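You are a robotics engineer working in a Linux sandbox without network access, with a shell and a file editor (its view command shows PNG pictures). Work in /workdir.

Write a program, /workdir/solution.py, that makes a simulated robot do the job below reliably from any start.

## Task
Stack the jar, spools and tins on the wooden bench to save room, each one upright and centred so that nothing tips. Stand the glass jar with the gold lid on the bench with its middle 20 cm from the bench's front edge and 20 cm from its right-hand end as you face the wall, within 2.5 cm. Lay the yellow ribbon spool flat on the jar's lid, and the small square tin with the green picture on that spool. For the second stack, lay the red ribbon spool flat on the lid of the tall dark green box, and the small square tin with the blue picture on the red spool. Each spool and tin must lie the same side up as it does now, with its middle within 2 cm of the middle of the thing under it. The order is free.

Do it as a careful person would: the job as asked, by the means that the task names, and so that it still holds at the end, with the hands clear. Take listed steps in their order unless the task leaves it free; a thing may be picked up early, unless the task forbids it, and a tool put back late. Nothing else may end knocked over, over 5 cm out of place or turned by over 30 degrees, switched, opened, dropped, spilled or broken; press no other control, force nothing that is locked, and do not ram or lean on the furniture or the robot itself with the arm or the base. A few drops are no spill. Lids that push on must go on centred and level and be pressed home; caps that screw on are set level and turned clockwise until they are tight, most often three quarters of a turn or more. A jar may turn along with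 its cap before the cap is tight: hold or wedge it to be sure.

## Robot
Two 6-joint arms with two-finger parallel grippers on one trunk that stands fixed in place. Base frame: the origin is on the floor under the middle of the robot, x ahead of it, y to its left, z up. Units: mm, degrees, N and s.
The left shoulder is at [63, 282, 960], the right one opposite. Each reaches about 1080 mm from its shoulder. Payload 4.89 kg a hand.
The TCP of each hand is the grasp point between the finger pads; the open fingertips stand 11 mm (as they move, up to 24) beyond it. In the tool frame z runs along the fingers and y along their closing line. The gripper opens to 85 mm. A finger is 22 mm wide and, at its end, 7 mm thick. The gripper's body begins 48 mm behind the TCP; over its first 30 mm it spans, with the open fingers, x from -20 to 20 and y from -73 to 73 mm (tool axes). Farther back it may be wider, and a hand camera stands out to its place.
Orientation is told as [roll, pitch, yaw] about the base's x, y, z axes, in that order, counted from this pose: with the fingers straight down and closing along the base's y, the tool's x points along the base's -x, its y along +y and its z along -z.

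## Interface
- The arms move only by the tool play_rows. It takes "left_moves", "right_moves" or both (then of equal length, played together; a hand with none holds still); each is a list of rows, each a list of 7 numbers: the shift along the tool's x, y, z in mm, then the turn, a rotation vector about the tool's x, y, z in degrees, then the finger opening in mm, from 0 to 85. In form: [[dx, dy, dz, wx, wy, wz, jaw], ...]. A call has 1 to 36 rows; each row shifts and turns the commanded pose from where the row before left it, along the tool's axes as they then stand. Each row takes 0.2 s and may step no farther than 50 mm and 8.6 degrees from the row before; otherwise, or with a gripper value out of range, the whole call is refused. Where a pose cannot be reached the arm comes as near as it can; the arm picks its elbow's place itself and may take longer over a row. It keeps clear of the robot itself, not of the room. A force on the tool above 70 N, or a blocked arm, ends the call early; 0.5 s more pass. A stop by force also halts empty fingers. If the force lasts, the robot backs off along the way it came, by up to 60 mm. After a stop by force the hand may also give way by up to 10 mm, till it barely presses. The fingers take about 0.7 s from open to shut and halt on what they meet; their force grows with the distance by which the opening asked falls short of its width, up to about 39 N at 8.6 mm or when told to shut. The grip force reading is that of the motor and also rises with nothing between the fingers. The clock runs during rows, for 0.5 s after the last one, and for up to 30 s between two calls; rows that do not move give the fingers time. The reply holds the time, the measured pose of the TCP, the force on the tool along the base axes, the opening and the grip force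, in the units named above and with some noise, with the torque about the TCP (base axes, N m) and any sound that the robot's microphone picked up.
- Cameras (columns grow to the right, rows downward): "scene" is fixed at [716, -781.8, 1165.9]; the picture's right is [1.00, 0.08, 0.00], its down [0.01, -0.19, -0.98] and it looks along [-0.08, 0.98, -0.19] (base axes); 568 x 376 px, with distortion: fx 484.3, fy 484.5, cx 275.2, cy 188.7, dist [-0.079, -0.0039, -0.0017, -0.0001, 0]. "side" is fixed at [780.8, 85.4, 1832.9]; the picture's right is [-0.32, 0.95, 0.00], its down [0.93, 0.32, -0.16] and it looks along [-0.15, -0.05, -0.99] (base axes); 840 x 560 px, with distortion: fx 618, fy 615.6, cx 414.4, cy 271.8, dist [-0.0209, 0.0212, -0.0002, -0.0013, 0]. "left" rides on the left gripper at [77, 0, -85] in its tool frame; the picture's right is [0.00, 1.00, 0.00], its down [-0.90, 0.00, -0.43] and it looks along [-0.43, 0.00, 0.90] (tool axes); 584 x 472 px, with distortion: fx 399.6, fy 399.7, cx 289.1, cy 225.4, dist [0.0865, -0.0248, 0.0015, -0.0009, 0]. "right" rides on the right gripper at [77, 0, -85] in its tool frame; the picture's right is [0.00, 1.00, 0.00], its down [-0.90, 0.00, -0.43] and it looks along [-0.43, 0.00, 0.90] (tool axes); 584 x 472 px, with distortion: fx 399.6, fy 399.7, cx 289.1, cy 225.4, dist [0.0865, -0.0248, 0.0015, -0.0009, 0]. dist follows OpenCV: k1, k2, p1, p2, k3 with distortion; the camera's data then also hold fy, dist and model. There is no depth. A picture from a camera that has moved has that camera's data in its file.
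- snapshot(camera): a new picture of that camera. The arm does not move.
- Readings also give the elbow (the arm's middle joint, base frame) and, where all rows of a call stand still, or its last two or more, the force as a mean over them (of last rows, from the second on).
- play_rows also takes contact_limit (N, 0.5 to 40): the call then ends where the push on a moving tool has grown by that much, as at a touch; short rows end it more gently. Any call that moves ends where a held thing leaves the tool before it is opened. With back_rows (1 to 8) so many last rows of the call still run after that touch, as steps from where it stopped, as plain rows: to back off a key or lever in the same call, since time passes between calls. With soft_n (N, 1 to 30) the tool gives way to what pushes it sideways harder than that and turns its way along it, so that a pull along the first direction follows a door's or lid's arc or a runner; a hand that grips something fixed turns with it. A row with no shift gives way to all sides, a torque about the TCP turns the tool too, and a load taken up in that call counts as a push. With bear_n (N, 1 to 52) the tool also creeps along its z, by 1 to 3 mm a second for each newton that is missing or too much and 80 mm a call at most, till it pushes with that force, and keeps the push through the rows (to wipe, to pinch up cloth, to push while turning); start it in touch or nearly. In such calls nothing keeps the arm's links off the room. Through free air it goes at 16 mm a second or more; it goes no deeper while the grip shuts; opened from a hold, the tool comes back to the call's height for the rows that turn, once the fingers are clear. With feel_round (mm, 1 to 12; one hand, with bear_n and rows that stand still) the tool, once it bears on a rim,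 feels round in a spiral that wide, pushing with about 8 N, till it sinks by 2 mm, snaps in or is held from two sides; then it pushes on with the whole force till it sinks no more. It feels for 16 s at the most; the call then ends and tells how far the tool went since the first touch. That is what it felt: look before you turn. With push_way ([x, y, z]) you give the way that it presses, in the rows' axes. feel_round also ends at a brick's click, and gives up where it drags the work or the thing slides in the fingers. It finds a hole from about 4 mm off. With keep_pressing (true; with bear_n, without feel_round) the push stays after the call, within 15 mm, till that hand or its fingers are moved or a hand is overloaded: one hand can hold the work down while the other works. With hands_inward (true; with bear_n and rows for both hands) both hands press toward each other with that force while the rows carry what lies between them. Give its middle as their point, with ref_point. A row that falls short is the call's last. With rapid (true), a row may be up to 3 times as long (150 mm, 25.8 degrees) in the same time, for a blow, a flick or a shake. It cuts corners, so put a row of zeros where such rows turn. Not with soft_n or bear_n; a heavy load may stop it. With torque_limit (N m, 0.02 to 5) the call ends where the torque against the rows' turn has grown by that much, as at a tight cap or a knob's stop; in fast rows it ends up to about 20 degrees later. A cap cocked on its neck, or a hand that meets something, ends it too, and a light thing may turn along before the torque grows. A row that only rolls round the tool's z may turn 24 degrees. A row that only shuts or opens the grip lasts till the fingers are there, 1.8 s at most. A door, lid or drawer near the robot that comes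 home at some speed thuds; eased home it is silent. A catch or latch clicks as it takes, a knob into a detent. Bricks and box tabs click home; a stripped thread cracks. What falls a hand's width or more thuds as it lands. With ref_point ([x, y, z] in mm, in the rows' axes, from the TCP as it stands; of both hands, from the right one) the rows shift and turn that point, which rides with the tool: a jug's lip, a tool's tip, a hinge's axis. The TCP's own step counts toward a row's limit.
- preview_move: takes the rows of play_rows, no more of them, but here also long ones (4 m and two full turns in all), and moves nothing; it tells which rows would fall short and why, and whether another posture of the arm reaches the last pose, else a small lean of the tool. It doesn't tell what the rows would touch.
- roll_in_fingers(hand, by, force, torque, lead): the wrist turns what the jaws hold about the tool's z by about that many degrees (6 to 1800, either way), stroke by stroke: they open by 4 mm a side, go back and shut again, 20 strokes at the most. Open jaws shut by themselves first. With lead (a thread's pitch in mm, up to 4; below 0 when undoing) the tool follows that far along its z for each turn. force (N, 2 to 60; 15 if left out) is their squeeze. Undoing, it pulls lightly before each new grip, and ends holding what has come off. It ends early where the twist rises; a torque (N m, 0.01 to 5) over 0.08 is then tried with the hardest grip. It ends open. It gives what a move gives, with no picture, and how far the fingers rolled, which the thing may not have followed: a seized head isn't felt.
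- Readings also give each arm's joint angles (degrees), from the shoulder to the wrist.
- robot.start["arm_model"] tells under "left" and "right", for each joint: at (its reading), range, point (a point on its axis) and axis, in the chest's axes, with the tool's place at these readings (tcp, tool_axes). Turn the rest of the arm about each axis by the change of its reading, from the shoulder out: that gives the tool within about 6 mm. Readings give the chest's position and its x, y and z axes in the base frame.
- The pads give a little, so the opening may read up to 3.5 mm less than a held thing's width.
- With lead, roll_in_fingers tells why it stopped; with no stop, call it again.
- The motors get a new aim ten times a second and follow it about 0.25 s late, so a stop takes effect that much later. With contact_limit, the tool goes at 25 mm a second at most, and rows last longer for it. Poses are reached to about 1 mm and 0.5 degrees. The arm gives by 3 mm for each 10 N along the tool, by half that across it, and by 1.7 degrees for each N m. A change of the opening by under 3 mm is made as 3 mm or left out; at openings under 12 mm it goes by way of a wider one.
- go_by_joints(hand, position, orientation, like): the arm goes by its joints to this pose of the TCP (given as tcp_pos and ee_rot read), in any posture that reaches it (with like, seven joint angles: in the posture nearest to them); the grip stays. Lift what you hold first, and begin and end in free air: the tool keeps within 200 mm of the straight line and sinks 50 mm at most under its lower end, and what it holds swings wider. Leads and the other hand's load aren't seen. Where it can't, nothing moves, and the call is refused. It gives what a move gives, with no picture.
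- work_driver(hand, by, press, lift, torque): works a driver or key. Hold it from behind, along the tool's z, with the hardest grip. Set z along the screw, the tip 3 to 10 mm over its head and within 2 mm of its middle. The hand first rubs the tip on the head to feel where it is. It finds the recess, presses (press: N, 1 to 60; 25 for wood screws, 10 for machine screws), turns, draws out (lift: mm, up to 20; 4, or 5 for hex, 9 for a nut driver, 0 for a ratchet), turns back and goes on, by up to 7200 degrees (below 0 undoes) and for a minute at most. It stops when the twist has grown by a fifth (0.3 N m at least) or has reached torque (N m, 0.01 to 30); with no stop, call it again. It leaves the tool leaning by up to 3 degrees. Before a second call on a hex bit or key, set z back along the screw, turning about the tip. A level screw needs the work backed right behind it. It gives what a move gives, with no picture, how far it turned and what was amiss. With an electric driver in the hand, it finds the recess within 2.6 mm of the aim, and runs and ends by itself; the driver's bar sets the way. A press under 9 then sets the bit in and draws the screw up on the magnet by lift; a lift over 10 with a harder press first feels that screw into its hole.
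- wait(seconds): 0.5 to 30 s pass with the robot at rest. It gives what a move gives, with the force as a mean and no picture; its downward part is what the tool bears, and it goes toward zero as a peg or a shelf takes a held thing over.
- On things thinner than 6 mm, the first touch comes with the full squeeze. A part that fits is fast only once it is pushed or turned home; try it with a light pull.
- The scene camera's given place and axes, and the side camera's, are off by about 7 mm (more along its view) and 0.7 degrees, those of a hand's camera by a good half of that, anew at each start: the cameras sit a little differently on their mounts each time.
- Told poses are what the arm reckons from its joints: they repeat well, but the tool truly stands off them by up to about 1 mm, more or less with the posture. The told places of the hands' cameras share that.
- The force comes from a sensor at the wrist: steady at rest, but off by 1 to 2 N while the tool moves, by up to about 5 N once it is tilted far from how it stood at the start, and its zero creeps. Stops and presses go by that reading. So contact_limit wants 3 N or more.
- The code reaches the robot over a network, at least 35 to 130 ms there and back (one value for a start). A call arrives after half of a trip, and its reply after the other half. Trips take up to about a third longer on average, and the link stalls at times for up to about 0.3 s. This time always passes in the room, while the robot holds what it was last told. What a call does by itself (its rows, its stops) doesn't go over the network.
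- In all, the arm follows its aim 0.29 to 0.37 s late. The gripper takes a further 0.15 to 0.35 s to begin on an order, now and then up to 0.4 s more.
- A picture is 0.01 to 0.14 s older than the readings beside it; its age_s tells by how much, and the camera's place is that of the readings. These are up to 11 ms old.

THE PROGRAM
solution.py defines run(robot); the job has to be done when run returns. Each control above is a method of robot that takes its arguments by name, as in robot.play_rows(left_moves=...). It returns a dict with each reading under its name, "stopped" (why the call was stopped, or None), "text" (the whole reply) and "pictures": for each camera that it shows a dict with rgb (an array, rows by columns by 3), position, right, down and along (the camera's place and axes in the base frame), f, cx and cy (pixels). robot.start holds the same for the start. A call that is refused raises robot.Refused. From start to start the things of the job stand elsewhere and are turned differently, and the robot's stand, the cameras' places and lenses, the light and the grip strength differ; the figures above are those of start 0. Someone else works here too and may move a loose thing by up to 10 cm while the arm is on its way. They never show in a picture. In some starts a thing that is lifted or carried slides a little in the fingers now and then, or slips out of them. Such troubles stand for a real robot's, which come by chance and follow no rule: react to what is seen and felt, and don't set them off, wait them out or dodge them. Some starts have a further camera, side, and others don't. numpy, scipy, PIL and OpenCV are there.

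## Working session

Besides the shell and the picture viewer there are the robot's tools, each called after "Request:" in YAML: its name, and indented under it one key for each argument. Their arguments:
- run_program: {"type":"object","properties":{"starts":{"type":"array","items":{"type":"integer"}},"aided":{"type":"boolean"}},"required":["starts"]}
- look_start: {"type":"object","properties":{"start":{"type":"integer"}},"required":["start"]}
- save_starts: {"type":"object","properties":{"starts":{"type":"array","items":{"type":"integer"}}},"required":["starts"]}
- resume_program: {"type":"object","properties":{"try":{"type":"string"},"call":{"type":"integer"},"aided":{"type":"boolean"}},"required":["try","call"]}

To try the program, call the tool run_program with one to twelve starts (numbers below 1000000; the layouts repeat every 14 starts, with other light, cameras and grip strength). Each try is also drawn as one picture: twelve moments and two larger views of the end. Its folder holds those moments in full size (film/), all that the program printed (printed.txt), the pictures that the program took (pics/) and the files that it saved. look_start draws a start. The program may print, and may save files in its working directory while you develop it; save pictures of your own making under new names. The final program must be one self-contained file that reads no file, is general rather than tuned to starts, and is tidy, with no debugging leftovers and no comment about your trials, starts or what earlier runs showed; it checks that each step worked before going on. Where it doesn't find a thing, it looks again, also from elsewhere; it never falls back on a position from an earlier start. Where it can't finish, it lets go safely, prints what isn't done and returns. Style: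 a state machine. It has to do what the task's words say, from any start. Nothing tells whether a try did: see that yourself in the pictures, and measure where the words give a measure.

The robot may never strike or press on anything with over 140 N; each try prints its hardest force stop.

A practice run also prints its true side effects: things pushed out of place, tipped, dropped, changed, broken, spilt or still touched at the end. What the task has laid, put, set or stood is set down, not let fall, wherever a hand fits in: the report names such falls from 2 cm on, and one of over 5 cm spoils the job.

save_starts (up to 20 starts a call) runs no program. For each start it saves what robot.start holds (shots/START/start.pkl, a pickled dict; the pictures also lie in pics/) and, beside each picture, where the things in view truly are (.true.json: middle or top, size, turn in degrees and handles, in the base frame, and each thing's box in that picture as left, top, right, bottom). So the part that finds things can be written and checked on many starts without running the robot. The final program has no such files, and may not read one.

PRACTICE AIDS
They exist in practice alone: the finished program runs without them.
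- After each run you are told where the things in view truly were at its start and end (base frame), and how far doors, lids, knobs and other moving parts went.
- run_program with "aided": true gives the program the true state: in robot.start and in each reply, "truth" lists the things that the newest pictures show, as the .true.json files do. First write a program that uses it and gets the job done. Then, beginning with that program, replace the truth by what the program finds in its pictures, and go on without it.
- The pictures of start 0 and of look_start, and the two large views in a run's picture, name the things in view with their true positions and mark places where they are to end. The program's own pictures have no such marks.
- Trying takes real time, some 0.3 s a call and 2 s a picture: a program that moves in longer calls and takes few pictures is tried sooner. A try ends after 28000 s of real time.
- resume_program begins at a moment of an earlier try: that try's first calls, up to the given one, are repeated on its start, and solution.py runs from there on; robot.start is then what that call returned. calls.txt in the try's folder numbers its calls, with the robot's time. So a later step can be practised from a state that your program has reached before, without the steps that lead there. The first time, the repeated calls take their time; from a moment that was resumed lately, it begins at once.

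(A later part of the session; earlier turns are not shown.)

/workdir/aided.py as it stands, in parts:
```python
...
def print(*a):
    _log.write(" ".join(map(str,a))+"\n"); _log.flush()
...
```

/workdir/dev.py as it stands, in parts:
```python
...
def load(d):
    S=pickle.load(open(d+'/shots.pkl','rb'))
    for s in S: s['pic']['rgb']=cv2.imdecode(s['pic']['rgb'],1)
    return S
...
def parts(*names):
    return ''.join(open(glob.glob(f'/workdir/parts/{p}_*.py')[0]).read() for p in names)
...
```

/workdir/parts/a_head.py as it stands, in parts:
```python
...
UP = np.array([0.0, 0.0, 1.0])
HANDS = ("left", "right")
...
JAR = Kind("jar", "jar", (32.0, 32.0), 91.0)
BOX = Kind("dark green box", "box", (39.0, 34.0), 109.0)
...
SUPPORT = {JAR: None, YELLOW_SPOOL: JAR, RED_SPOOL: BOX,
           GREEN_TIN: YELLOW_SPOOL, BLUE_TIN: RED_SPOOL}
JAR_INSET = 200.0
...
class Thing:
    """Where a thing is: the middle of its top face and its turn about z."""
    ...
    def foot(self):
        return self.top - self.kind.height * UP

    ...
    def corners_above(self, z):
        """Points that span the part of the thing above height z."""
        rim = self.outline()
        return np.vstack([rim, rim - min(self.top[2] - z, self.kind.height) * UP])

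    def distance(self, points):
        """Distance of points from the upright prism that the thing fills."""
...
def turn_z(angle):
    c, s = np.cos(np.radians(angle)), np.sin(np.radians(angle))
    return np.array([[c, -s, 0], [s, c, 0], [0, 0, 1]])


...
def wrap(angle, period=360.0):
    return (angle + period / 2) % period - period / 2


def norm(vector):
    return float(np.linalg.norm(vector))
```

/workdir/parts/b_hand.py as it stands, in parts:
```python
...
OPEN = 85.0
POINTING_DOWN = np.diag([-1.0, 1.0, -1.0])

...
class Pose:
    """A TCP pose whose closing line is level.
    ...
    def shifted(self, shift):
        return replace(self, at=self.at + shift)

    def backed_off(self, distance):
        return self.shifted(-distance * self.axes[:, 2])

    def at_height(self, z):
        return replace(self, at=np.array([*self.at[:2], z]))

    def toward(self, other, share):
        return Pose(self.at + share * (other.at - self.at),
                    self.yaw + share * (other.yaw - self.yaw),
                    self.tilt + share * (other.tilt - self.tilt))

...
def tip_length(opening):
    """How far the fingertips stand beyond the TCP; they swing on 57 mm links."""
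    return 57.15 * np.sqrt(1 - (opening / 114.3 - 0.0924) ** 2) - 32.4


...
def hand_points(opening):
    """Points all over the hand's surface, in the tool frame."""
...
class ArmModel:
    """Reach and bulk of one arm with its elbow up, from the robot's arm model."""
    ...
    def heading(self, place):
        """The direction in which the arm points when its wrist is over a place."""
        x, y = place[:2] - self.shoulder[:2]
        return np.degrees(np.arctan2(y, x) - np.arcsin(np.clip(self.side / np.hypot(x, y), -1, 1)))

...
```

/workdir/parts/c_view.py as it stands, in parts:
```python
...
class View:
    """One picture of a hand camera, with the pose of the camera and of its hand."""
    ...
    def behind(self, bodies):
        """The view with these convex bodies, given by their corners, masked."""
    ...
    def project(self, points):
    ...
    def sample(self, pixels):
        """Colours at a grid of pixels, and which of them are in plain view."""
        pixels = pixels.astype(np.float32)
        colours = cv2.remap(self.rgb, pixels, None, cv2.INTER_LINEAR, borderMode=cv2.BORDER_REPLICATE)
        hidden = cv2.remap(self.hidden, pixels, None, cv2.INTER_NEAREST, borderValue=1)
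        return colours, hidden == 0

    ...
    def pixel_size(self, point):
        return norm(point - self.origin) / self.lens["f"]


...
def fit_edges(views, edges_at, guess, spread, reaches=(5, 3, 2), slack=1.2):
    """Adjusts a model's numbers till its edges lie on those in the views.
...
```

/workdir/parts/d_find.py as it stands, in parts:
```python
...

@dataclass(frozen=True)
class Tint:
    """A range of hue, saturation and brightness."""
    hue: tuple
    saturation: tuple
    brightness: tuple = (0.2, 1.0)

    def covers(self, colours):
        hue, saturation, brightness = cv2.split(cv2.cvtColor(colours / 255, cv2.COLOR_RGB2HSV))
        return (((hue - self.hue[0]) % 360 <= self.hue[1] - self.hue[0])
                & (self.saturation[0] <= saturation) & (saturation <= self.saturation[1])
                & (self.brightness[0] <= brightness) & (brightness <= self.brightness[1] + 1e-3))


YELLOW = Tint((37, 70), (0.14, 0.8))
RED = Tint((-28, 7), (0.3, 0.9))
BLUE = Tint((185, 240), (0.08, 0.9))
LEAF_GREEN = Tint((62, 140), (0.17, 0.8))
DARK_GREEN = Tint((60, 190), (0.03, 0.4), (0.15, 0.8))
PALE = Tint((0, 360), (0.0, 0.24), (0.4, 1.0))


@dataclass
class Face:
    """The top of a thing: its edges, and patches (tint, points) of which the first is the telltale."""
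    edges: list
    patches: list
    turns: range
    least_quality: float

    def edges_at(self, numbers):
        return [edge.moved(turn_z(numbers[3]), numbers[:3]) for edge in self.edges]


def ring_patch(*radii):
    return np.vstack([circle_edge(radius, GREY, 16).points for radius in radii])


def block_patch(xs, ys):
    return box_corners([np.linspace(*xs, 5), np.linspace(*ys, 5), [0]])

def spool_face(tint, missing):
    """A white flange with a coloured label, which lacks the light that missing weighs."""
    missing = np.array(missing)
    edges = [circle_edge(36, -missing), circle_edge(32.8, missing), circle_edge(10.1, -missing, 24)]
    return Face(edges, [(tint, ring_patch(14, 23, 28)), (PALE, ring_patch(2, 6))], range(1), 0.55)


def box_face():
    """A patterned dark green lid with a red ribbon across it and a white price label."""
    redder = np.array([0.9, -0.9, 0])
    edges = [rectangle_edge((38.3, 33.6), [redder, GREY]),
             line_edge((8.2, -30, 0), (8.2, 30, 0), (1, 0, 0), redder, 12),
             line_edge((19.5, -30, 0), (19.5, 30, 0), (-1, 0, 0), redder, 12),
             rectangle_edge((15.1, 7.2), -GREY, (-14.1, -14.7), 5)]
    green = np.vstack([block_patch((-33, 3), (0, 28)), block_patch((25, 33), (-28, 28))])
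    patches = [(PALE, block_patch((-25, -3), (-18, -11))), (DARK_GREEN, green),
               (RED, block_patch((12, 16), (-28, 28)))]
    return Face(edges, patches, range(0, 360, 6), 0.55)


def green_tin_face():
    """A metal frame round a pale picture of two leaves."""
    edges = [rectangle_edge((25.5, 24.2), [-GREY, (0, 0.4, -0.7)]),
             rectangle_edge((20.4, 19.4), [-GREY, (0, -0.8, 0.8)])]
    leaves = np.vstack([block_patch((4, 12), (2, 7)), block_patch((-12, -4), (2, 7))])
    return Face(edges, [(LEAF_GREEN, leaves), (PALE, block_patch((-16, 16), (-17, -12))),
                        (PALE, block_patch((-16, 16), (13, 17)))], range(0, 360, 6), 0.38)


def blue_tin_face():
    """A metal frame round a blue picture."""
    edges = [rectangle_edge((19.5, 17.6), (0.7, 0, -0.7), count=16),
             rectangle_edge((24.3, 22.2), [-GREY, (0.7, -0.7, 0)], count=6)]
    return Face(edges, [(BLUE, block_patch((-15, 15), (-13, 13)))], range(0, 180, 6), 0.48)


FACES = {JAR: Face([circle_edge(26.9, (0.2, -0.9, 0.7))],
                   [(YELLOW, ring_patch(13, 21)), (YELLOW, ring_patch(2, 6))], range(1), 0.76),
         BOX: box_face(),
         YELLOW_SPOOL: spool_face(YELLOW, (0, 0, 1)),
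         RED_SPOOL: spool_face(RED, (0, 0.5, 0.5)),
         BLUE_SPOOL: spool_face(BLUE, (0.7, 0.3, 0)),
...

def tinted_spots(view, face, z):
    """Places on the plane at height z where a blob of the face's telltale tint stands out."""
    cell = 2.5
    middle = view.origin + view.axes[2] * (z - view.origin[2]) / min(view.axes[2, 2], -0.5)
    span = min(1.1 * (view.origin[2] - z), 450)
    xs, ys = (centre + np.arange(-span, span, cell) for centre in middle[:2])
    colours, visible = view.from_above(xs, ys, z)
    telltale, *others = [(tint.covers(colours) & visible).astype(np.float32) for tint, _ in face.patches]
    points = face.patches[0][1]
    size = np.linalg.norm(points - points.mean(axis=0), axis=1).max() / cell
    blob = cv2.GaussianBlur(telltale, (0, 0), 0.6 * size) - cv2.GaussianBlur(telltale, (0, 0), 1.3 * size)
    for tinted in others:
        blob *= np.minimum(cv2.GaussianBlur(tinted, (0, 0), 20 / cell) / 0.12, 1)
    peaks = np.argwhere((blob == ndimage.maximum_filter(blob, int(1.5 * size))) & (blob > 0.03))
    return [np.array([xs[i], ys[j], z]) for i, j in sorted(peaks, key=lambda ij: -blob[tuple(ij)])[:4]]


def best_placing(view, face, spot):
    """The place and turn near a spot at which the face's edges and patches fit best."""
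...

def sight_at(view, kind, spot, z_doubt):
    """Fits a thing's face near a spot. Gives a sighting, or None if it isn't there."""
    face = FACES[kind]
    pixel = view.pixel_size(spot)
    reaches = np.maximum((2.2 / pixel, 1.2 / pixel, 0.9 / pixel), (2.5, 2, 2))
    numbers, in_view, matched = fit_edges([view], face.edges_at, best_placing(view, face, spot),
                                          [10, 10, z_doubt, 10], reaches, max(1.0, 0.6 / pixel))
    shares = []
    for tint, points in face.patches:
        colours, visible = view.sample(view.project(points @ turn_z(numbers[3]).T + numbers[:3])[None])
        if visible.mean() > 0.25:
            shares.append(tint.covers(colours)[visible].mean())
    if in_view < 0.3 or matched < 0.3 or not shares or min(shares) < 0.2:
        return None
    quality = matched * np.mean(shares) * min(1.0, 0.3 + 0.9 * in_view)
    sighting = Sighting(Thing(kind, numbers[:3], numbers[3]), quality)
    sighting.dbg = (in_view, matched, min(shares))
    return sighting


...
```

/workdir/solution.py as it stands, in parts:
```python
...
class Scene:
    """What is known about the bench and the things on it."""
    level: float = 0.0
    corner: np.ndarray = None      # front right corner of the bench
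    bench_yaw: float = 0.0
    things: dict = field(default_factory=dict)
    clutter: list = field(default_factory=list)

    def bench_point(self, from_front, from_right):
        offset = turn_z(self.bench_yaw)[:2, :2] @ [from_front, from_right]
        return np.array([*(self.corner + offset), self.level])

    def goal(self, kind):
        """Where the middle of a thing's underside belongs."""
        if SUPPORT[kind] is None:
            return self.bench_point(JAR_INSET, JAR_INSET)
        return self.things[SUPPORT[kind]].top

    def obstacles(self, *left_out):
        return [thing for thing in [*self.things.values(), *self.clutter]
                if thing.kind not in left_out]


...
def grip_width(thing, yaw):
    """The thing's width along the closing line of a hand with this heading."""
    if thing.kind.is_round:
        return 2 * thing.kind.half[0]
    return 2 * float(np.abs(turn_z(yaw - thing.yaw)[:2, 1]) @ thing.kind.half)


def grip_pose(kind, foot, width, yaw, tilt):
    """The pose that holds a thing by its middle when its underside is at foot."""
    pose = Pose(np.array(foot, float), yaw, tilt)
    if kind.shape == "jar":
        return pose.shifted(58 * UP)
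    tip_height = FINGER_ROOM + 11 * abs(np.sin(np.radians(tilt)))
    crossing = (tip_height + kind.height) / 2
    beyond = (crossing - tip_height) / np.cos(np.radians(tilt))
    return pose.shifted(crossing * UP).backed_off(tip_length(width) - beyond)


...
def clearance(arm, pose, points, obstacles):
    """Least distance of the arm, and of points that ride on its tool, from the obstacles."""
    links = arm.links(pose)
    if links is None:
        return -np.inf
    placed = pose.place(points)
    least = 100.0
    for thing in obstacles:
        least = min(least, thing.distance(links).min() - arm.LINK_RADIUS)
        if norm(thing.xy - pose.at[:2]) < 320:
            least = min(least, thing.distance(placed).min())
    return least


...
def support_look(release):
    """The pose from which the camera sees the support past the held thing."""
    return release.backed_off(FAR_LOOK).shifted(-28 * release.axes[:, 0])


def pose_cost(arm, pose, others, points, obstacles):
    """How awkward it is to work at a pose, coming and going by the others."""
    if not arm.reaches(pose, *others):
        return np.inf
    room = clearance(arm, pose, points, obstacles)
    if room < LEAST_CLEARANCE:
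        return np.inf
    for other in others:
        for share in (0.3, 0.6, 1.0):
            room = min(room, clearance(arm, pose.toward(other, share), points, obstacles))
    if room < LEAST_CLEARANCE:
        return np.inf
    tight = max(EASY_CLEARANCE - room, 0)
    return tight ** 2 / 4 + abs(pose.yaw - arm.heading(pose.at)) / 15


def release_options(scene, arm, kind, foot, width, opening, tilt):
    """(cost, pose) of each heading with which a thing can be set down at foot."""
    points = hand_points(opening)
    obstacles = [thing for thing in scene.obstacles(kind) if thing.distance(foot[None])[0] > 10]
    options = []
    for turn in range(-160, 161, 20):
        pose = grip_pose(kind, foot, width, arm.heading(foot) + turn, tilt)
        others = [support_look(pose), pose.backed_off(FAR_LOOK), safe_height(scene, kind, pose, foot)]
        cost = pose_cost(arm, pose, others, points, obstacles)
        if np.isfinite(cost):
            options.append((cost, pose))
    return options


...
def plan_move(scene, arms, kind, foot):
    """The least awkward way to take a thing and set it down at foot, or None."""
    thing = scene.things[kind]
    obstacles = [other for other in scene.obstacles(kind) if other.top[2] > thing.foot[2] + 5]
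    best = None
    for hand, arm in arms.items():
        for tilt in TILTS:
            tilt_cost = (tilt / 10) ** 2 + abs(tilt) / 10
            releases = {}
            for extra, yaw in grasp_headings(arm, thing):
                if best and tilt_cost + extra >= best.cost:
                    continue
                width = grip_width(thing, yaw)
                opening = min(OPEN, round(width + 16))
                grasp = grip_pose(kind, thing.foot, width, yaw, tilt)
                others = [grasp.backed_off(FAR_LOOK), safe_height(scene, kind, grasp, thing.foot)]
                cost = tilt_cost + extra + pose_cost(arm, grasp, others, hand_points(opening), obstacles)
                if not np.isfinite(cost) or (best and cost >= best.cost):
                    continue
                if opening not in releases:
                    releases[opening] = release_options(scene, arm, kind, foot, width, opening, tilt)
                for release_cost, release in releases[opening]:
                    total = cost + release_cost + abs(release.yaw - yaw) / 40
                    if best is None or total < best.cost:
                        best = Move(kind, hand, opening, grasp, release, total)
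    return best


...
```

View /workdir/view/a.png

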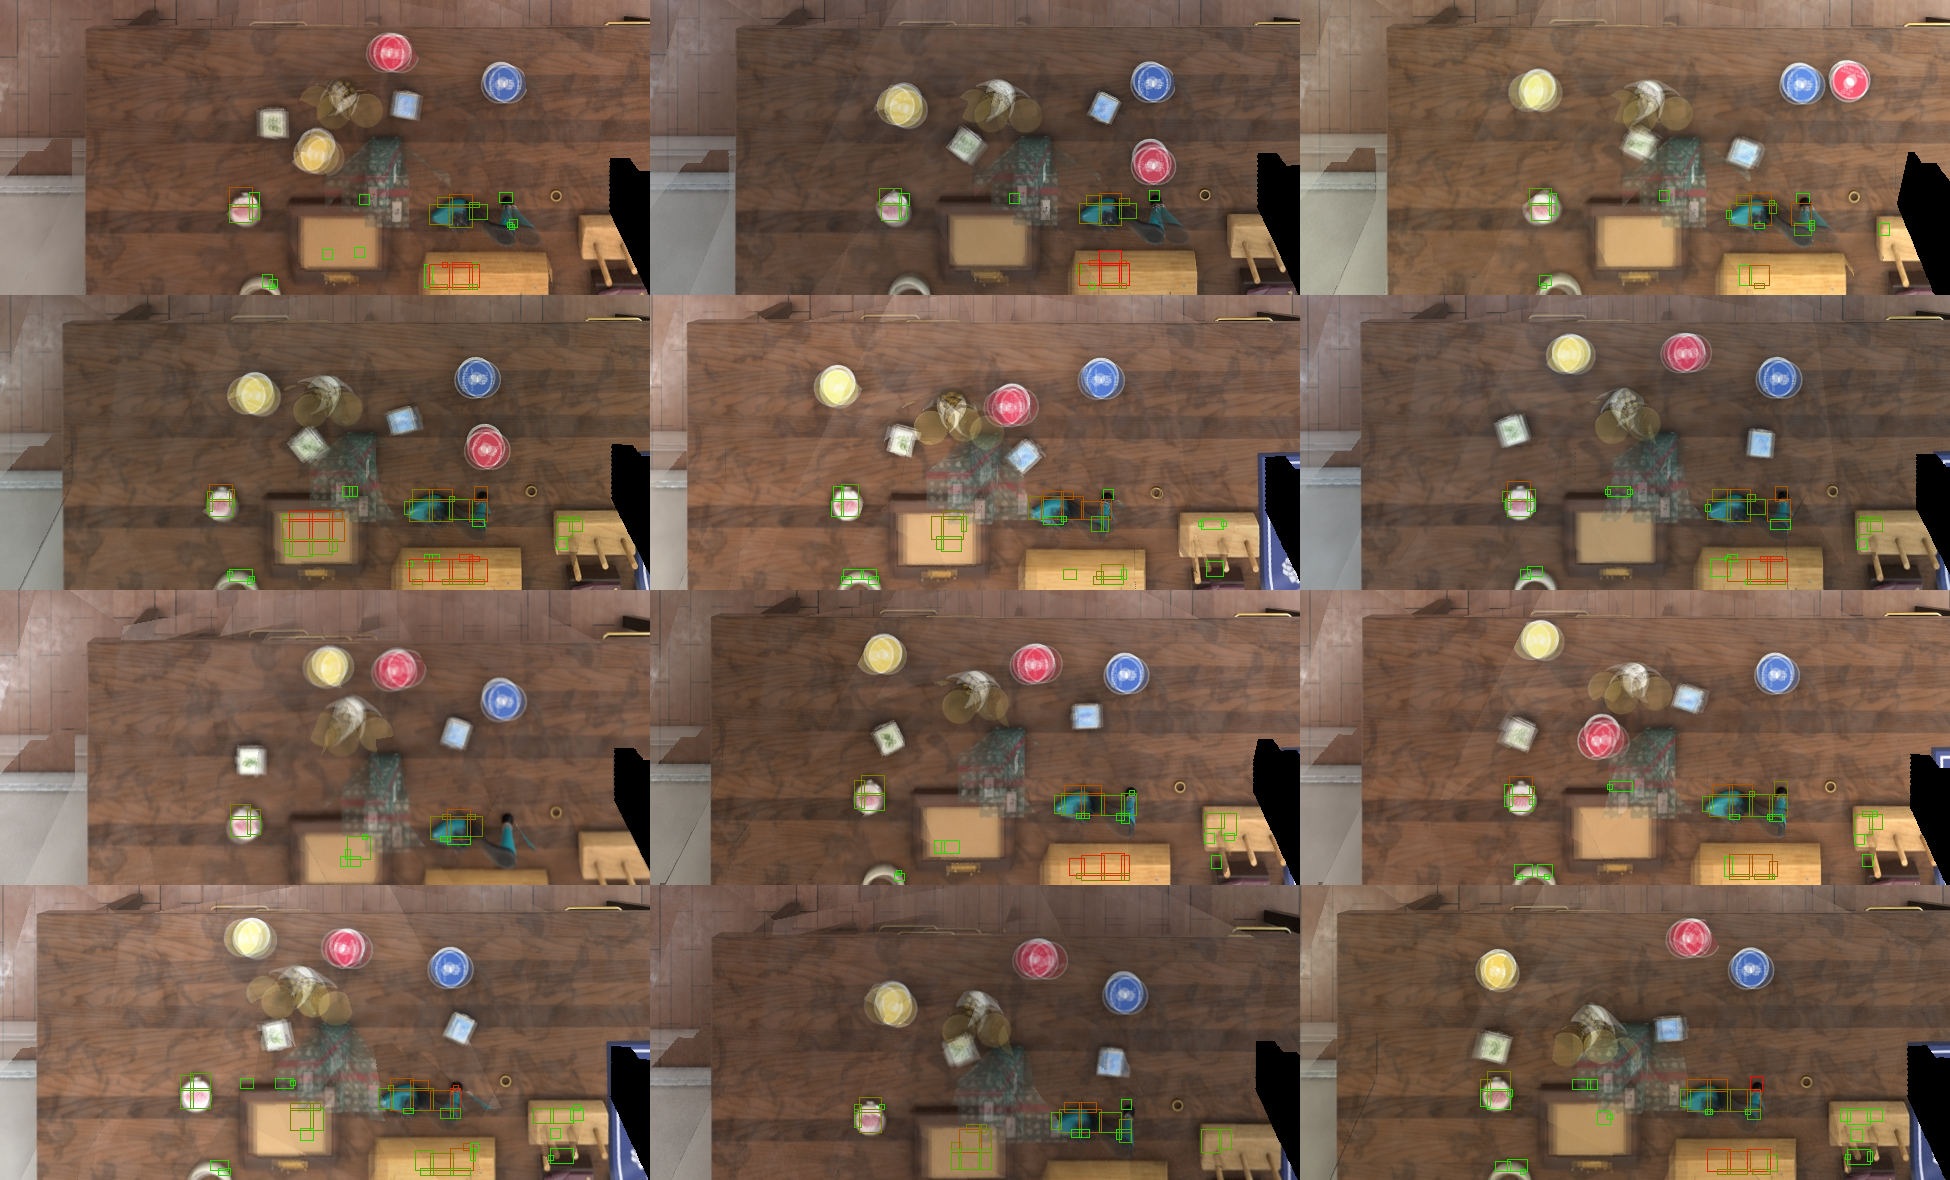

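```bash
cd /workdir && df -h /workdir | tail -1 && du -sh runs && cat > parts/f_plan.py <<'EOF'
# ------------------------------------------------------------------ planning

TILTS = (0, 8, 15, 22, 30, 38, -8, -15, -22, -30, -38)
FINGER_ROOM = 1.8       # between the fingertips and the surface under the thing
LEAST_CLEARANCE = 2.5
EASY_CLEARANCE = 18.0
FAR_LOOK = 110.0        # how far the hand stands back from a thing to look at it
HOVER = 24.0            # height of a carried thing over whatever is under it


@dataclass
class Scene:
    """What is known about the bench and the things on it."""
    level: float = None
    corner: np.ndarray = None      # front right corner of the bench
    bench_yaw: float = 0.0
    things: dict = field(default_factory=dict)
    clutter: list = field(default_factory=list)
    felt: list = field(default_factory=list)

    def bench_point(self, from_front, from_right):
        offset = turn_z(self.bench_yaw)[:2, :2] @ [from_front, from_right]
        return np.array([*(self.corner + offset), self.level])

    def inset(self, places):
        """How far places lie inside the bench's front edge and right-hand end."""
        return ((places[..., :2] - self.corner) @ turn_z(self.bench_yaw)[:2, :2]).min(axis=-1)

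    def goal(self, kind):
        """Where the middle of a thing's underside belongs."""
        if SUPPORT[kind] is None:
            return self.bench_point(JAR_INSET, JAR_INSET)
        return self.things[SUPPORT[kind]].top

    def obstacles(self, *left_out):
        return [thing for thing in [*self.things.values(), *self.clutter, *self.felt]
                if thing.kind not in left_out]

    def lying_on(self, kind):
        """The things that lie on this one."""
        below = self.things[kind]
        return [thing.kind for thing in self.things.values()
                if abs(thing.foot[2] - below.top[2]) < 7 and below.distance(thing.foot[None])[0] < 10]

    def with_thing_at(self, kind, foot, yaw):
        return replace(self, things={**self.things, kind: Thing(kind, foot + kind.height * UP, yaw)})


@dataclass
class Move:
    """One planned pick and place; foot is where the thing's underside is to end."""
    kind: Kind
    hand: str
    opening: float
    grasp: Pose
    release: Pose
    foot: np.ndarray
    cost: float


def grip_width(thing, yaw):
    """The thing's width along the closing line of a hand with this heading."""
    if thing.kind.is_round:
        return 2 * thing.kind.half[0]
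    return 2 * float(np.abs(turn_z(yaw - thing.yaw)[:2, 1]) @ thing.kind.half)


def grip_pose(kind, foot, width, yaw, tilt):
    """The pose that holds a thing by its middle when its underside is at foot."""
    pose = Pose(np.array(foot, float), yaw, tilt)
    if kind == JAR:
        return pose.shifted(56 * UP)
    tip_height = FINGER_ROOM + 11 * abs(np.sin(np.radians(tilt)))
    crossing = (tip_height + kind.height) / 2
    beyond = (crossing - tip_height) / np.cos(np.radians(tilt))
    return pose.shifted(crossing * UP).backed_off(tip_length(width) - beyond)


def aimed(pose, place, off_line):
    """The pose shifted along its heading till the camera sees a place at this angle to the fingers."""
    camera, ahead = pose.place(CAMERA), turn_z(pose.yaw)[:, 0]
    reach = (camera[2] - place[2]) * np.tan(np.radians(pose.tilt + off_line))
    return pose.shifted(((place - camera) @ ahead - reach) * ahead)


def support_look(release, foot, height=2 * HOVER):
    """The pose from which the camera sees the support past the held thing."""
    return aimed(release.shifted(height * UP), foot, 9)


def clearance(arm, pose, points, obstacles):
    """Least distance of the arm, and of points that ride on its tool, from the obstacles."""
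    links = arm.links(pose)
    if links is None:
        return -np.inf
    least = EASY_CLEARANCE
    for part, radius in ((links, arm.LINK_RADIUS), (pose.place(points), 0.0)):
        low, high = part.min(axis=0) - radius - least, part.max(axis=0) + radius + least
        for thing in obstacles:
            (x, y, z), size = thing.top, 1.5 * max(thing.kind.half)
            if z > low[2] and low[0] - size < x < high[0] + size and low[1] - size < y < high[1] + size:
                near = part[part[:, 2] < z + radius + EASY_CLEARANCE]
                least = min(least, thing.distance(near).min() - radius)
    return least


def pose_cost(arm, pose, others, points, obstacles):
    """How awkward it is to work at a pose, coming and going by the others."""
    if not arm.reaches(pose, *others):
        return np.inf
    room = EASY_CLEARANCE
    for passed in [pose] + [pose.toward(other, share) for other in others for share in (0.25, 0.55, 1.0)]:
        room = min(room, clearance(arm, passed, points, obstacles))
        if room < LEAST_CLEARANCE:
            return np.inf
    return (EASY_CLEARANCE - room) ** 2 / 4 + abs(pose.yaw - arm.heading(pose.at)) / 15


def release_options(scene, arm, kind, foot, width, opening, tilt):
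    """(cost, pose) of each heading with which a thing can be set down at foot."""
    obstacles = [thing for thing in scene.obstacles(kind)
                 if thing.top[2] > foot[2] + 5 or thing.distance(foot[None])[0] > 60]
    options = []
    for turn in range(-160, 161, 20):
        pose = grip_pose(kind, foot, width, arm.heading(foot) + turn, tilt)
        others = [pose.backed_off(FAR_LOOK), pose.shifted(3 * HOVER * UP)]
        if foot[2] > scene.level + 10:
            others.append(support_look(pose, foot))
        cost = pose_cost(arm, pose, others, hand_points(opening), obstacles)
        if np.isfinite(cost):
            options.append((cost, pose))
    return options


def grasp_headings(arm, thing):
    """(extra cost, heading) of the ways to close on a thing; a tin's clasp is best left alone."""
    ahead = arm.heading(thing.top)
    if thing.kind.is_round:
        return [(0, ahead + turn) for turn in range(-165, 166, 15)]
    ways = [(0, 0), (0, 180), (30, 90), (30, 270)]
    return [(cost, ahead + wrap(thing.yaw + turn - ahead)) for cost, turn in ways]


def plan_move(scene, arms, kind, foot, play=16):
    """The least awkward way to take a thing and set it down at foot, or None.

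    play is how much wider than the thing the fingers open.
    """
    thing = scene.things[kind]
    obstacles = [other for other in scene.obstacles(kind) if other.top[2] > thing.foot[2] + 5]
    best = None
    for (hand, arm), tilt in product(arms.items(), TILTS):
        tilt_cost = (tilt / 10) ** 2 + abs(tilt) / 10
        releases = {}
        for extra, yaw in grasp_headings(arm, thing):
            if best and tilt_cost + extra >= best.cost:
                continue
            width = grip_width(thing, yaw)
            opening = min(OPEN, round(width + play))
            grasp = grip_pose(kind, thing.foot, width, yaw, tilt)
            others = [grasp.backed_off(FAR_LOOK), grasp.shifted((BOX.height + HOVER) * UP)]
            cost = tilt_cost + extra + pose_cost(arm, grasp, others, hand_points(opening), obstacles)
            if not np.isfinite(cost) or (best and cost >= best.cost):
                continue
            if opening not in releases:
                releases[opening] = release_options(scene, arm, kind, foot, width, opening, tilt)
            for release_cost, release in releases[opening]:
                total = cost + release_cost + abs(release.yaw - yaw) / 40
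                if best is None or total < best.cost:
                    best = Move(kind, hand, opening, grasp, release, foot, total)
    return best


def free_places(scene, kind):
    """Roomy places on the bench for a thing, the nearest first."""
    places = np.array([scene.bench_point(from_front, from_right)
                       for from_front in (110, 170, 230) for from_right in range(100, 1101, 50)])
    room = np.min([thing.distance(places) for thing in scene.obstacles(kind)], axis=0)
    room = np.minimum(room, np.linalg.norm(places - scene.goal(JAR), axis=1) - 60)
    return sorted(places[room > 85], key=lambda place: norm(place - scene.things[kind].foot))


def plan_parking(scene, arms, kind, onward=None):
    """A move to a free place, from which the thing can later be taken onward. Or None."""
    for place in free_places(scene, kind)[:12]:
        if onward is None or plan_move(scene.with_thing_at(kind, place, 0.0), arms, kind, onward):
            move = plan_move(scene, arms, kind, place)
            if move:
                return move
    return None


def look_poses(scene, arms, place, height):
    """(hand, pose) for looking at a place from this height above it, from several sides."""
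    hands = sorted(arms, key=lambda hand: norm(arms[hand].shoulder - place))
    for turn, hand in product((0, 70, -70, 140, -140), hands):
        for tilt in (0, 15, 30):
            pose = aimed(Pose(place + height * UP, arms[hand].heading(place) + turn, tilt), place, 20)
            if clearance(arms[hand], pose, hand_points(OPEN), scene.obstacles()) >= EASY_CLEARANCE:
                yield hand, pose
                break


class Relief:
    """The height of all that stands on the bench, widened by a margin."""
    CELL = 3.0

    def __init__(self, scene, left_out, margin):
        self.low = scene.corner - 750
        self.heights = np.full((600, 900), scene.level, np.float32)
        for thing in sorted(scene.obstacles(*left_out), key=lambda thing: thing.top[2]):
            outline = self.cells(thing.outline())[:, ::-1]
            cv2.fillConvexPoly(self.heights, cv2.convexHull(outline), float(thing.top[2]))
        size = 2 * round(margin / self.CELL) + 1
        self.heights = cv2.dilate(self.heights, cv2.getStructuringElement(cv2.MORPH_ELLIPSE, (size, size)))

    def cells(self, points):
        cells = np.round((points[:, :2] - self.low) / self.CELL)
        return np.clip(cells, 0, np.array(self.heights.shape) - 1).astype(np.int32)

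    def least_height(self, pose, points):
        """The TCP's height at which points that ride on the tool just touch."""
        placed = pose.place(points)
        return pose.at[2] + (self.heights[tuple(self.cells(placed).T)] - placed[:, 2]).max()


def track(start, goal, detour=(0.5, 0.0)):
    """Close poses from start to goal, bent aside at a share of the way."""
    share, aside = detour
    way = goal.at - start.at
    bend = aside * np.cross(UP, way) / max(norm(way[:2]), 1.0)
    count = int(max((norm(way[:2]) + abs(aside)) / 12, abs(goal.yaw - start.yaw) / 7)) + 3
    return [start.toward(goal, part).shifted(np.interp(part, [0, share, 1], [0, 1, 0]) * bend)
            for part in np.linspace(0, 1, count)]


def lifted(poses, heights):
    """The poses at these heights or above, so that they climb no steeper than 45 degrees."""
    steps = [0] + [norm(b.at[:2] - a.at[:2]) for a, b in zip(poses, poses[1:])]
    along = np.cumsum(steps)
    heights = (np.array(heights) - np.abs(along[:, None] - along)).max(axis=1)
    return [pose.at_height(z) for pose, z in zip(poses, heights)]


def plan_route(scene, arm, start, goal, opening):
    """Legs up, across and down that take an empty hand well over all things. Or None."""
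    relief = Relief(scene, (), 24)
    points = hand_points(opening)
    for detour in [(0.5, 0.0), (0.5, 100.0), (0.5, -100.0)]:
        poses = track(start, goal, detour)
        heights = [max(pose.at[2], relief.least_height(pose, points) + HOVER) for pose in poses]
        poses = lifted(poses, heights)
        if arm.reaches(*poses[1:]):
            return [poses[:1], poses, [goal]]
    return None


def plan_carry(scene, arm, start, goal, points, kind):
    """Legs that keep a held thing low and over the bench, rather round things than over them. Or None."""
    relief = Relief(scene, (kind,), 14)
    obstacles = scene.obstacles(kind)
    floor = start.at[2] - start.place(points)[:, 2].min() + scene.level + HOVER
    routes = []
    for detour in [(0.5, 0.0), *product((0.15, 0.35, 0.6, 0.85), (-150, -100, -50, 50, 100, 150))]:
        poses = track(start, goal, detour)
        heights = [relief.least_height(pose, points) + HOVER for pose in poses]
        heights[0], heights[-1] = max(floor, start.at[2]), max(heights[-1], goal.at[2])
        poses = lifted(poses, heights)
        places = np.array([pose.at for pose in poses])
        risk = 40 + places[:, 2] - floor + 4 * np.maximum(70 - scene.inset(places), 0)
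        routes.append((np.linalg.norm(np.diff(places, axis=0), axis=1) @ (risk[1:] + risk[:-1]), poses))
    for _, poses in sorted(routes, key=lambda route: route[0]):
        if all(clearance(arm, pose, points, obstacles) > LEAST_CLEARANCE for pose in poses[1:]):
            return [poses[:1], poses, [goal]]
    return None


EOF
cat > parts/g_motion.py <<'EOF'
# -------------------------------------------------------------------- motion

ROWS_PER_CALL = 36


class Arms:
    """Moves the arms, keeps their latest readings and takes their pictures."""

    def __init__(self, robot):
        self.robot = robot
        self.reading = robot.start
        self.models = {hand: ArmModel(hand, robot.start) for hand in HANDS}
        self.jaw = dict.fromkeys(HANDS, OPEN)
        self.yaw = dict.fromkeys(HANDS, 0.0)

    def place(self, hand):
        return np.array(self.reading[f"{hand}_tcp_pos"], float)

    def axes(self, hand):
        turn = Rotation.from_euler("xyz", self.reading[f"{hand}_ee_rot"], degrees=True)
        return turn.as_matrix() @ POINTING_DOWN

    def gap(self, hand):
        return self.reading[f"{hand}_finger_gap"]

    def pose(self, hand):
        axes = self.axes(hand)
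        yaw = np.degrees(np.arctan2(-axes[0, 1], axes[1, 1]))
        tilt = np.degrees(np.arctan2(-axes[2, 0], -axes[2, 2]))
        return Pose(self.place(hand), self.yaw[hand] + wrap(yaw - self.yaw[hand]), tilt)

    def view(self, hand):
        picture = self.robot.snapshot(camera=hand)["pictures"][hand]
        return View(picture, self.place(hand), self.axes(hand), self.gap(hand))

    def rows(self, hand, poses):
        """The rows that lead from the measured pose through these poses."""
        at, axes = self.place(hand), self.axes(hand)
        rows = []
        for pose in poses:
            turn = Rotation.from_matrix(axes.T @ pose.axes).as_rotvec(degrees=True)
            rows.append([float(value) for value in (*(pose.at - at) @ axes, *turn, self.jaw[hand])])
            at, axes = pose.at, pose.axes
        return rows

    def play(self, paths, **options):
        """Plays each hand's poses, one a row. Tells whether the last was reached."""
        count = max(len(poses) for poses in paths.values())
        paths = {hand: poses + poses[-1:] * (count - len(poses)) for hand, poses in paths.items()}
        for first in range(0, count, ROWS_PER_CALL):
            part = {hand: poses[first:first + ROWS_PER_CALL] for hand, poses in paths.items()}
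            moves = {f"{hand}_moves": self.rows(hand, poses) for hand, poses in part.items()}
            self.reading = self.robot.play_rows(**moves, **options)
            for hand, poses in part.items():
                self.yaw[hand] = min(poses, key=lambda pose: norm(pose.at - self.place(hand))
                                     + 100 * norm(pose.axes - self.axes(hand))).yaw
            if self.reading["stopped"] or not all(self.is_at(hand, poses[-1]) for hand, poses in part.items()):
                return False
        return True

    def is_at(self, hand, pose):
        return norm(pose.at - self.place(hand)) < 5 and norm(pose.axes - self.axes(hand)) < 0.04

    def eased(self, hand, legs, step):
        """Poses along the legs, at most step apart, that slow down toward the end of each leg."""
        poses, start = [], self.pose(hand)
        for leg in legs:
            numbers = np.array([[*pose.at, pose.yaw, pose.tilt] for pose in [start, *leg]])
            changes = np.diff(numbers, axis=0)
            lengths = np.maximum(np.linalg.norm(changes[:, :3], axis=1) / step,
                                 np.linalg.norm(changes[:, 3:], axis=1) / min(step / 2.5, 6.5))
            along = np.r_[0, np.cumsum(lengths + 1e-6)]
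            if along[-1] > 0.05 or leg is legs[-1]:
                shares = np.linspace(0, 1, int(1.5 * along[-1]) + 2)[1:]
                for stage in along[-1] * shares ** 2 * (3 - 2 * shares):
                    *at, yaw, tilt = (np.interp(stage, along, column) for column in numbers.T)
                    poses.append(Pose(np.array(at), yaw, tilt))
                start = leg[-1]
        return poses

    def follow(self, hand, legs, step=42.0):
        return self.play({hand: self.eased(hand, legs, step)})

    def go(self, hand, goal, step=25.0):
        return self.follow(hand, [[goal]], step)

    def go_both(self, goals):
        return self.play({hand: self.eased(hand, [[goal]], 42.0) for hand, goal in goals.items()})

    def feel_toward(self, hand, goal, step, force):
        """Goes straight to a pose unless something stops it. Tells whether something did."""
        start = self.pose(hand)
        count = int(max(norm(goal.at - start.at) / step, abs(goal.yaw - start.yaw) / 3)) + 1
        self.play({hand: [start.toward(goal, (row + 1) / count) for row in range(count)]}, contact_limit=force)
        return bool(self.reading["stopped"])

    def set_jaw(self, hand, opening):
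        self.jaw[hand] = float(opening)
        self.reading = self.robot.play_rows(**{f"{hand}_moves": [[0.0] * 6 + [self.jaw[hand]]]})


EOF
python3 - <<'EOF'
p='/workdir/parts/b_hand.py'; s=open(p).read()
s=s.replace("POINTING_DOWN = np","CAMERA = np.array([77.0, 0.0, -85.0])\nPOINTING_DOWN = np")
open(p,'w').write(s)
p='/workdir/parts/d_find.py'; s=open(p).read()
s=s[:s.index('@dataclass\nclass Sighting')]+s[s.index('def tinted_spots'):s.index('def sight_at')]+'''@dataclass
class Sighting:
    """A thing as one view shows it; steepness is 1 for a look from straight above."""
    thing: Thing
    quality: float
    steepness: float

    @property
    def is_sure(self):
        return self.quality >= FACES[self.thing.kind].sure_quality


def sight_at(view, kind, spot, z_doubt):
    """Fits a thing's face near a spot. Gives a sighting, or None if it isn't there."""
    face = FACES[kind]
    pixel = view.pixel_size(spot)
    reaches = np.maximum((2.2 / pixel, 1.2 / pixel, 0.9 / pixel), (2.5, 2, 2))
    numbers, in_view, matched = fit_edges([view], face.edges_at, best_placing(view, face, spot),
                                          [10, 10, z_doubt, 10], reaches, max(1.0, 0.6 / pixel))
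    shares = []
    for tint, points in face.patches:
        colours, visible = view.sample(view.project(points @ turn_z(numbers[3]).T + numbers[:3])[None])
        if visible.mean() > 0.25:
            shares.append(tint.covers(colours)[visible].mean())
    if in_view < 0.3 or not shares or min(shares) < 0.2:
        return None
    quality = matched * np.mean(shares) * min(1.0, 0.3 + 0.9 * in_view)
    ray = view.origin - numbers[:3]
    return Sighting(Thing(kind, numbers[:3], numbers[3]), quality, ray[2] / norm(ray))


def sight(view, kind, z, others=(), expected=None, z_doubt=0.3):
    """Looks for a thing whose top is at height z, which others may partly hide.

    A poorer fit will do close to where the thing is expected than elsewhere.
    """
    if view.origin[2] < z + 35:
        return None
    view = view.behind(other.corners_above(z) for other in others
                       if other.kind != kind and other.top[2] > z + 4)
    near = None if expected is None else sight_at(view, kind, np.array([*expected[:2], z]), z_doubt)
    if near and near.is_sure:
        return near
    sightings = [sight_at(view, kind, spot, z_doubt) for spot in tinted_spots(view, FACES[kind], z)]
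    sightings = [found for found in sightings if found and found.is_sure]
    if near and near.quality > 0.7 * FACES[kind].sure_quality and norm(near.thing.xy - expected[:2]) < 12:
        sightings.append(near)
    return max(sightings, key=lambda found: found.quality, default=None)


'''
s=s.replace("least_quality","sure_quality").replace("range(1), 0.55)","range(1), 0.6)").replace("range(0, 360, 6), 0.55)","range(0, 360, 6), 0.58)").replace("range(0, 360, 6), 0.38)","range(0, 360, 6), 0.5)").replace("range(0, 180, 6), 0.48)","range(0, 180, 6), 0.55)")
open(p,'w').write(s)
EOF
cat > t_reach.py <<'EOF'
from dev import *
exec(parts(*'abcdef'))
st=pickle.load(open('shots/0/start.pkl','rb')); A={h:ArmModel(h,st) for h in HANDS}
for h,p in [('right',(660,-100,1190,10,0)),('right',(770,-330,1180,-75,0)),('right',(740,-450,1180,-45,0)),('right',(720,-560,1180,-80,0)),('right',(640,-520,1200,-20,0)),('left',(640,420,1200,0,0)),('left',(740,330,1190,-60,0)),('left',(660,130,1190,-10,0)),('left',(720,520,1190,50,0)),('left',(480,480,1150,0,0)),('right',(480,-480,1150,0,0))]:
    P=Pose(np.array(p[:3],float),*p[3:]); print(h,p,A[h].reaches(P),A[h].reaches(P.shifted([20,0,0])),P.place(CAMERA).round())
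for s in range(20):
    st=pickle.load(open(f'shots/{s}/start.pkl','rb')); print(st['left_tcp_pos'],st['right_tcp_pos'],st['left_ee_rot'],st['right_ee_rot'],st['chest position'])
EOF
python3 t_reach.py
```

```text
/dev/vda        252G  2.1G   80G   3% /
621M	runs
right (660, -100, 1190, 10, 0) True True [ 584. -113. 1275.]
right (770, -330, 1180, -75, 0) True True [ 750. -256. 1265.]
right (740, -450, 1180, -45, 0) True True [ 686. -396. 1265.]
right (720, -560, 1180, -80, 0) True True [ 707. -484. 1265.]
right (640, -520, 1200, -20, 0) True True [ 568. -494. 1285.]
left (640, 420, 1200, 0, 0) True True [ 563.  420. 1285.]
left (740, 330, 1190, -60, 0) True True [ 702.  397. 1275.]
left (660, 130, 1190, -10, 0) True True [ 584.  143. 1275.]
left (720, 520, 1190, 50, 0) True True [ 671.  461. 1275.]
left (480, 480, 1150, 0, 0) True True [ 403.  480. 1235.]
right (480, -480, 1150, 0, 0) True True [ 403. -480. 1235.]
[475.7, 296.1, 1200.3] [516.7, -218.0, 1189.1] [0.0, 0.0, 0.0] [0.0, 0.0, -0.1] [0.0, -0.2, 960.1]
[542.0, 255.6, 1143.5] [529.3, -185.3, 1109.2] [0.0, 0.0, 0.0] [0.0, 0.0, -0.1] [-0.0, 0.1, 960.1]
[500.8, 252.6, 1210.0] [526.7, -192.6, 1177.9] [0.0, -0.1, -0.1] [0.0, -0.1, 0.0] [-0.0, -0.1, 960.0]
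[606.4, 291.8, 1147.2] [545.1, -130.1, 1140.4] [0.0, 0.0, 0.0] [0.0, 0.0, 0.0] [0.1, -0.0, 959.9]
[541.1, 146.1, 1169.8] [550.6, -335.8, 1174.9] [0.0, 0.0, 0.0] [0.0, 0.1, 0.0] [-0.0, 0.2, 959.8]
[521.0, 208.1, 1213.6] [526.3, -193.3, 1141.1] [0.1, 0.0, 0.0] [-0.2, 0.1, 0.1] [0.2, 0.0, 960.1]
[515.3, 221.5, 1136.6] [456.3, -130.9, 1209.5] [0.0, 0.0, 0.0] [0.0, -0.1, 0.0] [0.1, -0.0, 960.1]
[573.2, 295.3, 1157.0] [596.0, -275.0, 1126.9] [-0.1, 0.0, 0.0] [0.0, 0.0, 0.0] [-0.1, -0.0, 960.0]
[534.7, 168.3, 1124.6] [638.6, -243.2, 1110.5] [0.0, 0.0, -0.1] [0.1, 0.0, 0.0] [0.0, -0.0, 960.0]
[516.8, 217.3, 1184.5] [507.9, -237.2, 1207.6] [0.0, 0.0, 0.0] [0.0, 0.0, 0.0] [-0.0, 0.0, 960.1]
[555.1, 277.7, 1132.3] [587.1, -156.8, 1114.0] [-0.1, 0.1, 0.0] [0.1, 0.1, 0.0] [0.2, -0.0, 960.1]
[534.3, 169.8, 1143.6] [536.9, -278.8, 1213.2] [0.0, 0.0, 0.0] [0.0, 0.0, 0.0] [0.1, -0.2, 960.1]
[490.0, 272.7, 1155.3] [449.7, -151.3, 1198.1] [0.0, 0.0, 0.0] [-0.1, -0.1, 0.0] [0.0, -0.0, 960.0]
[538.4, 293.1, 1186.2] [619.8, -277.7, 1135.2] [0.0, 0.0, -0.1] [0.0, 0.0, -0.1] [-0.0, 0.0, 959.9]
[478.1, 292.9, 1191.2] [543.6, -137.1, 1119.7] [0.0, 0.0, 0.0] [-0.2, 0.1, -0.1] [-0.0, -0.1, 959.9]
[526.6, 298.5, 1120.4] [520.7, -207.0, 1119.5] [0.0, 0.0, -0.1] [0.1, -0.1, -0.1] [0.1, -0.1, 959.9]
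[580.5, 363.9, 1123.7] [533.4, -171.0, 1122.7] [0.0, 0.0, 0.0] [0.1, -0.1, 0.0] [-0.1, 0.1, 960.1]
[507.7, 238.1, 1204.6] [461.1, -111.0, 1193.9] [0.0, 0.0, 0.1] [0.0, 0.0, 0.0] [-0.1, -0.1, 959.9]
[536.5, 161.7, 1183.4] [502.7, -247.8, 1110.9] [-0.1, 0.0, 0.0] [0.0, 0.0, -0.1] [0.0, 0.0, 960.0]
[522.7, 201.9, 1207.5] [527.3, -188.1, 1121.9] [0.0, 0.0, 0.0] [0.1, 0.0, 0.0] [-0.1, 0.1, 960.1]
```

```bash
cd /workdir && grep -h -E "^  (over|touch)|dz" runs/005_start{4,7,11}/log.txt | cut -c1-200 | head -24
```

```text
  over      t31.7 gap 61.6 F [0.0, 0.1, -1.4] rel [ 0.8  0.4 14.8] c [819.0, -330.0, 908.0] tilt 0 yaw 71.0  []
  touch     t35.0 gap 61.6 F [-0.3, -0.8, -0.5] rel [ 0.4  0.4 15. ] c [820.0, -330.0, 894.0] tilt 0 yaw 71.0 stopped in row 13 (right hand): the force on the tool changed by as much as was asked; the
     dz [ 0.4 -0.3 -0.1]
  over      t54.4 gap 69.9 F [-0.1, -1.4, -0.5] rel [-0.2 -0.5  5. ] c [821.0, -331.0, 970.0] tilt 0 yaw 98.0  []
  touch     t57.6 gap 69.9 F [-0.1, -0.5, 1.1] rel [-0.  -0.2  5.1] c [821.0, -331.0, 955.0] tilt 0 yaw 98.0 stopped in row 13 (right hand): the force on the tool changed by as much as was asked; the 
     dz [ 0.   0.2 -0.1]
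  over      t83.1 gap 70.8 F [0.0, -0.7, 0.8] rel [-0.2 -0.7  6.5] c [871.0, 70.0, 988.0] tilt 1 yaw 0.0  []
  touch     t86.5 gap 70.8 F [-0.3, 0.3, 3.4] rel [-0.2 -0.6  6.7] c [871.0, 70.0, 973.0] tilt 0 yaw 0.0 stopped in row 13 (left hand): the force on the tool changed by as much as was asked; the comma
     dz [ 0.6  0.3 -0.2]
  over      t113.4 gap 49.9 F [-0.5, -0.2, -0.2] rel [-0.6 -0.5 18.1] c [822.0, -332.0, 989.0] tilt 0 yaw -4.0  []
  touch     t117.0 gap 49.9 F [-0.2, -0.8, -0.2] rel [ 0.2 -0.  17.8] c [821.0, -330.0, 975.0] tilt 0 yaw -4.0 stopped in row 14 (right hand): the force on the tool changed by as much as was asked; th
     dz [-0.3  0.4  0.1]
  over      t142.0 gap 46.0 F [0.1, -0.7, 1.5] rel [ 5.6 -0.1 26.7] c [871.0, 70.0, 1006.0] tilt 3 yaw 165.0  []
  touch     t145.6 gap 46.0 F [0.0, -0.3, 1.4] rel [ 5.4  0.2 26.5] c [871.0, 70.0, 991.0] tilt 1 yaw 165.0 stopped in row 14 (left hand): the force on the tool changed by as much as was asked; the co
     dz [ 0.3 -0.2 -1.5]
  over      t32.4 gap 63.6 F [-0.5, 0.0, -1.3] rel [ 0.8 -0.3 14.6] c [819.0, -280.0, 908.0] tilt 0 yaw 156.0  []
  touch     t35.7 gap 63.6 F [-0.1, 0.3, 0.5] rel [ 0.5  0.  14.7] c [820.0, -280.0, 894.0] tilt 0 yaw 156.0 stopped in row 13 (right hand): the force on the tool changed by as much as was asked; the 
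     dz [ 0.4  0.1 -0.2]
  over      t57.5 gap 70.8 F [0.5, 0.1, 0.3] rel [-0.7  0.2  3.4] c [820.0, -280.0, 970.0] tilt 0 yaw 30.0  []
  touch     t61.0 gap 70.8 F [0.6, 0.1, 1.2] rel [-0.6 -0.1  2.9] c [820.0, -280.0, 956.0] tilt 0 yaw 30.0 stopped in row 14 (right hand): the force on the tool changed by as much as was asked; the co
     dz [-0.3  0.2  0.1]
  over      t87.3 gap 71.2 F [-0.2, -0.2, -0.2] rel [1.  0.3 6.4] c [870.0, 120.0, 988.0] tilt 0 yaw -174.0  []
  touch     t91.0 gap 71.2 F [-0.5, 0.5, 1.8] rel [ 0.5 -0.3  6. ] c [870.0, 120.0, 973.0] tilt 0 yaw -174.0 stopped in row 15 (left hand): the force on the tool changed by as much as was asked; the c
     dz [-0.5  0.2 -1.2]
```

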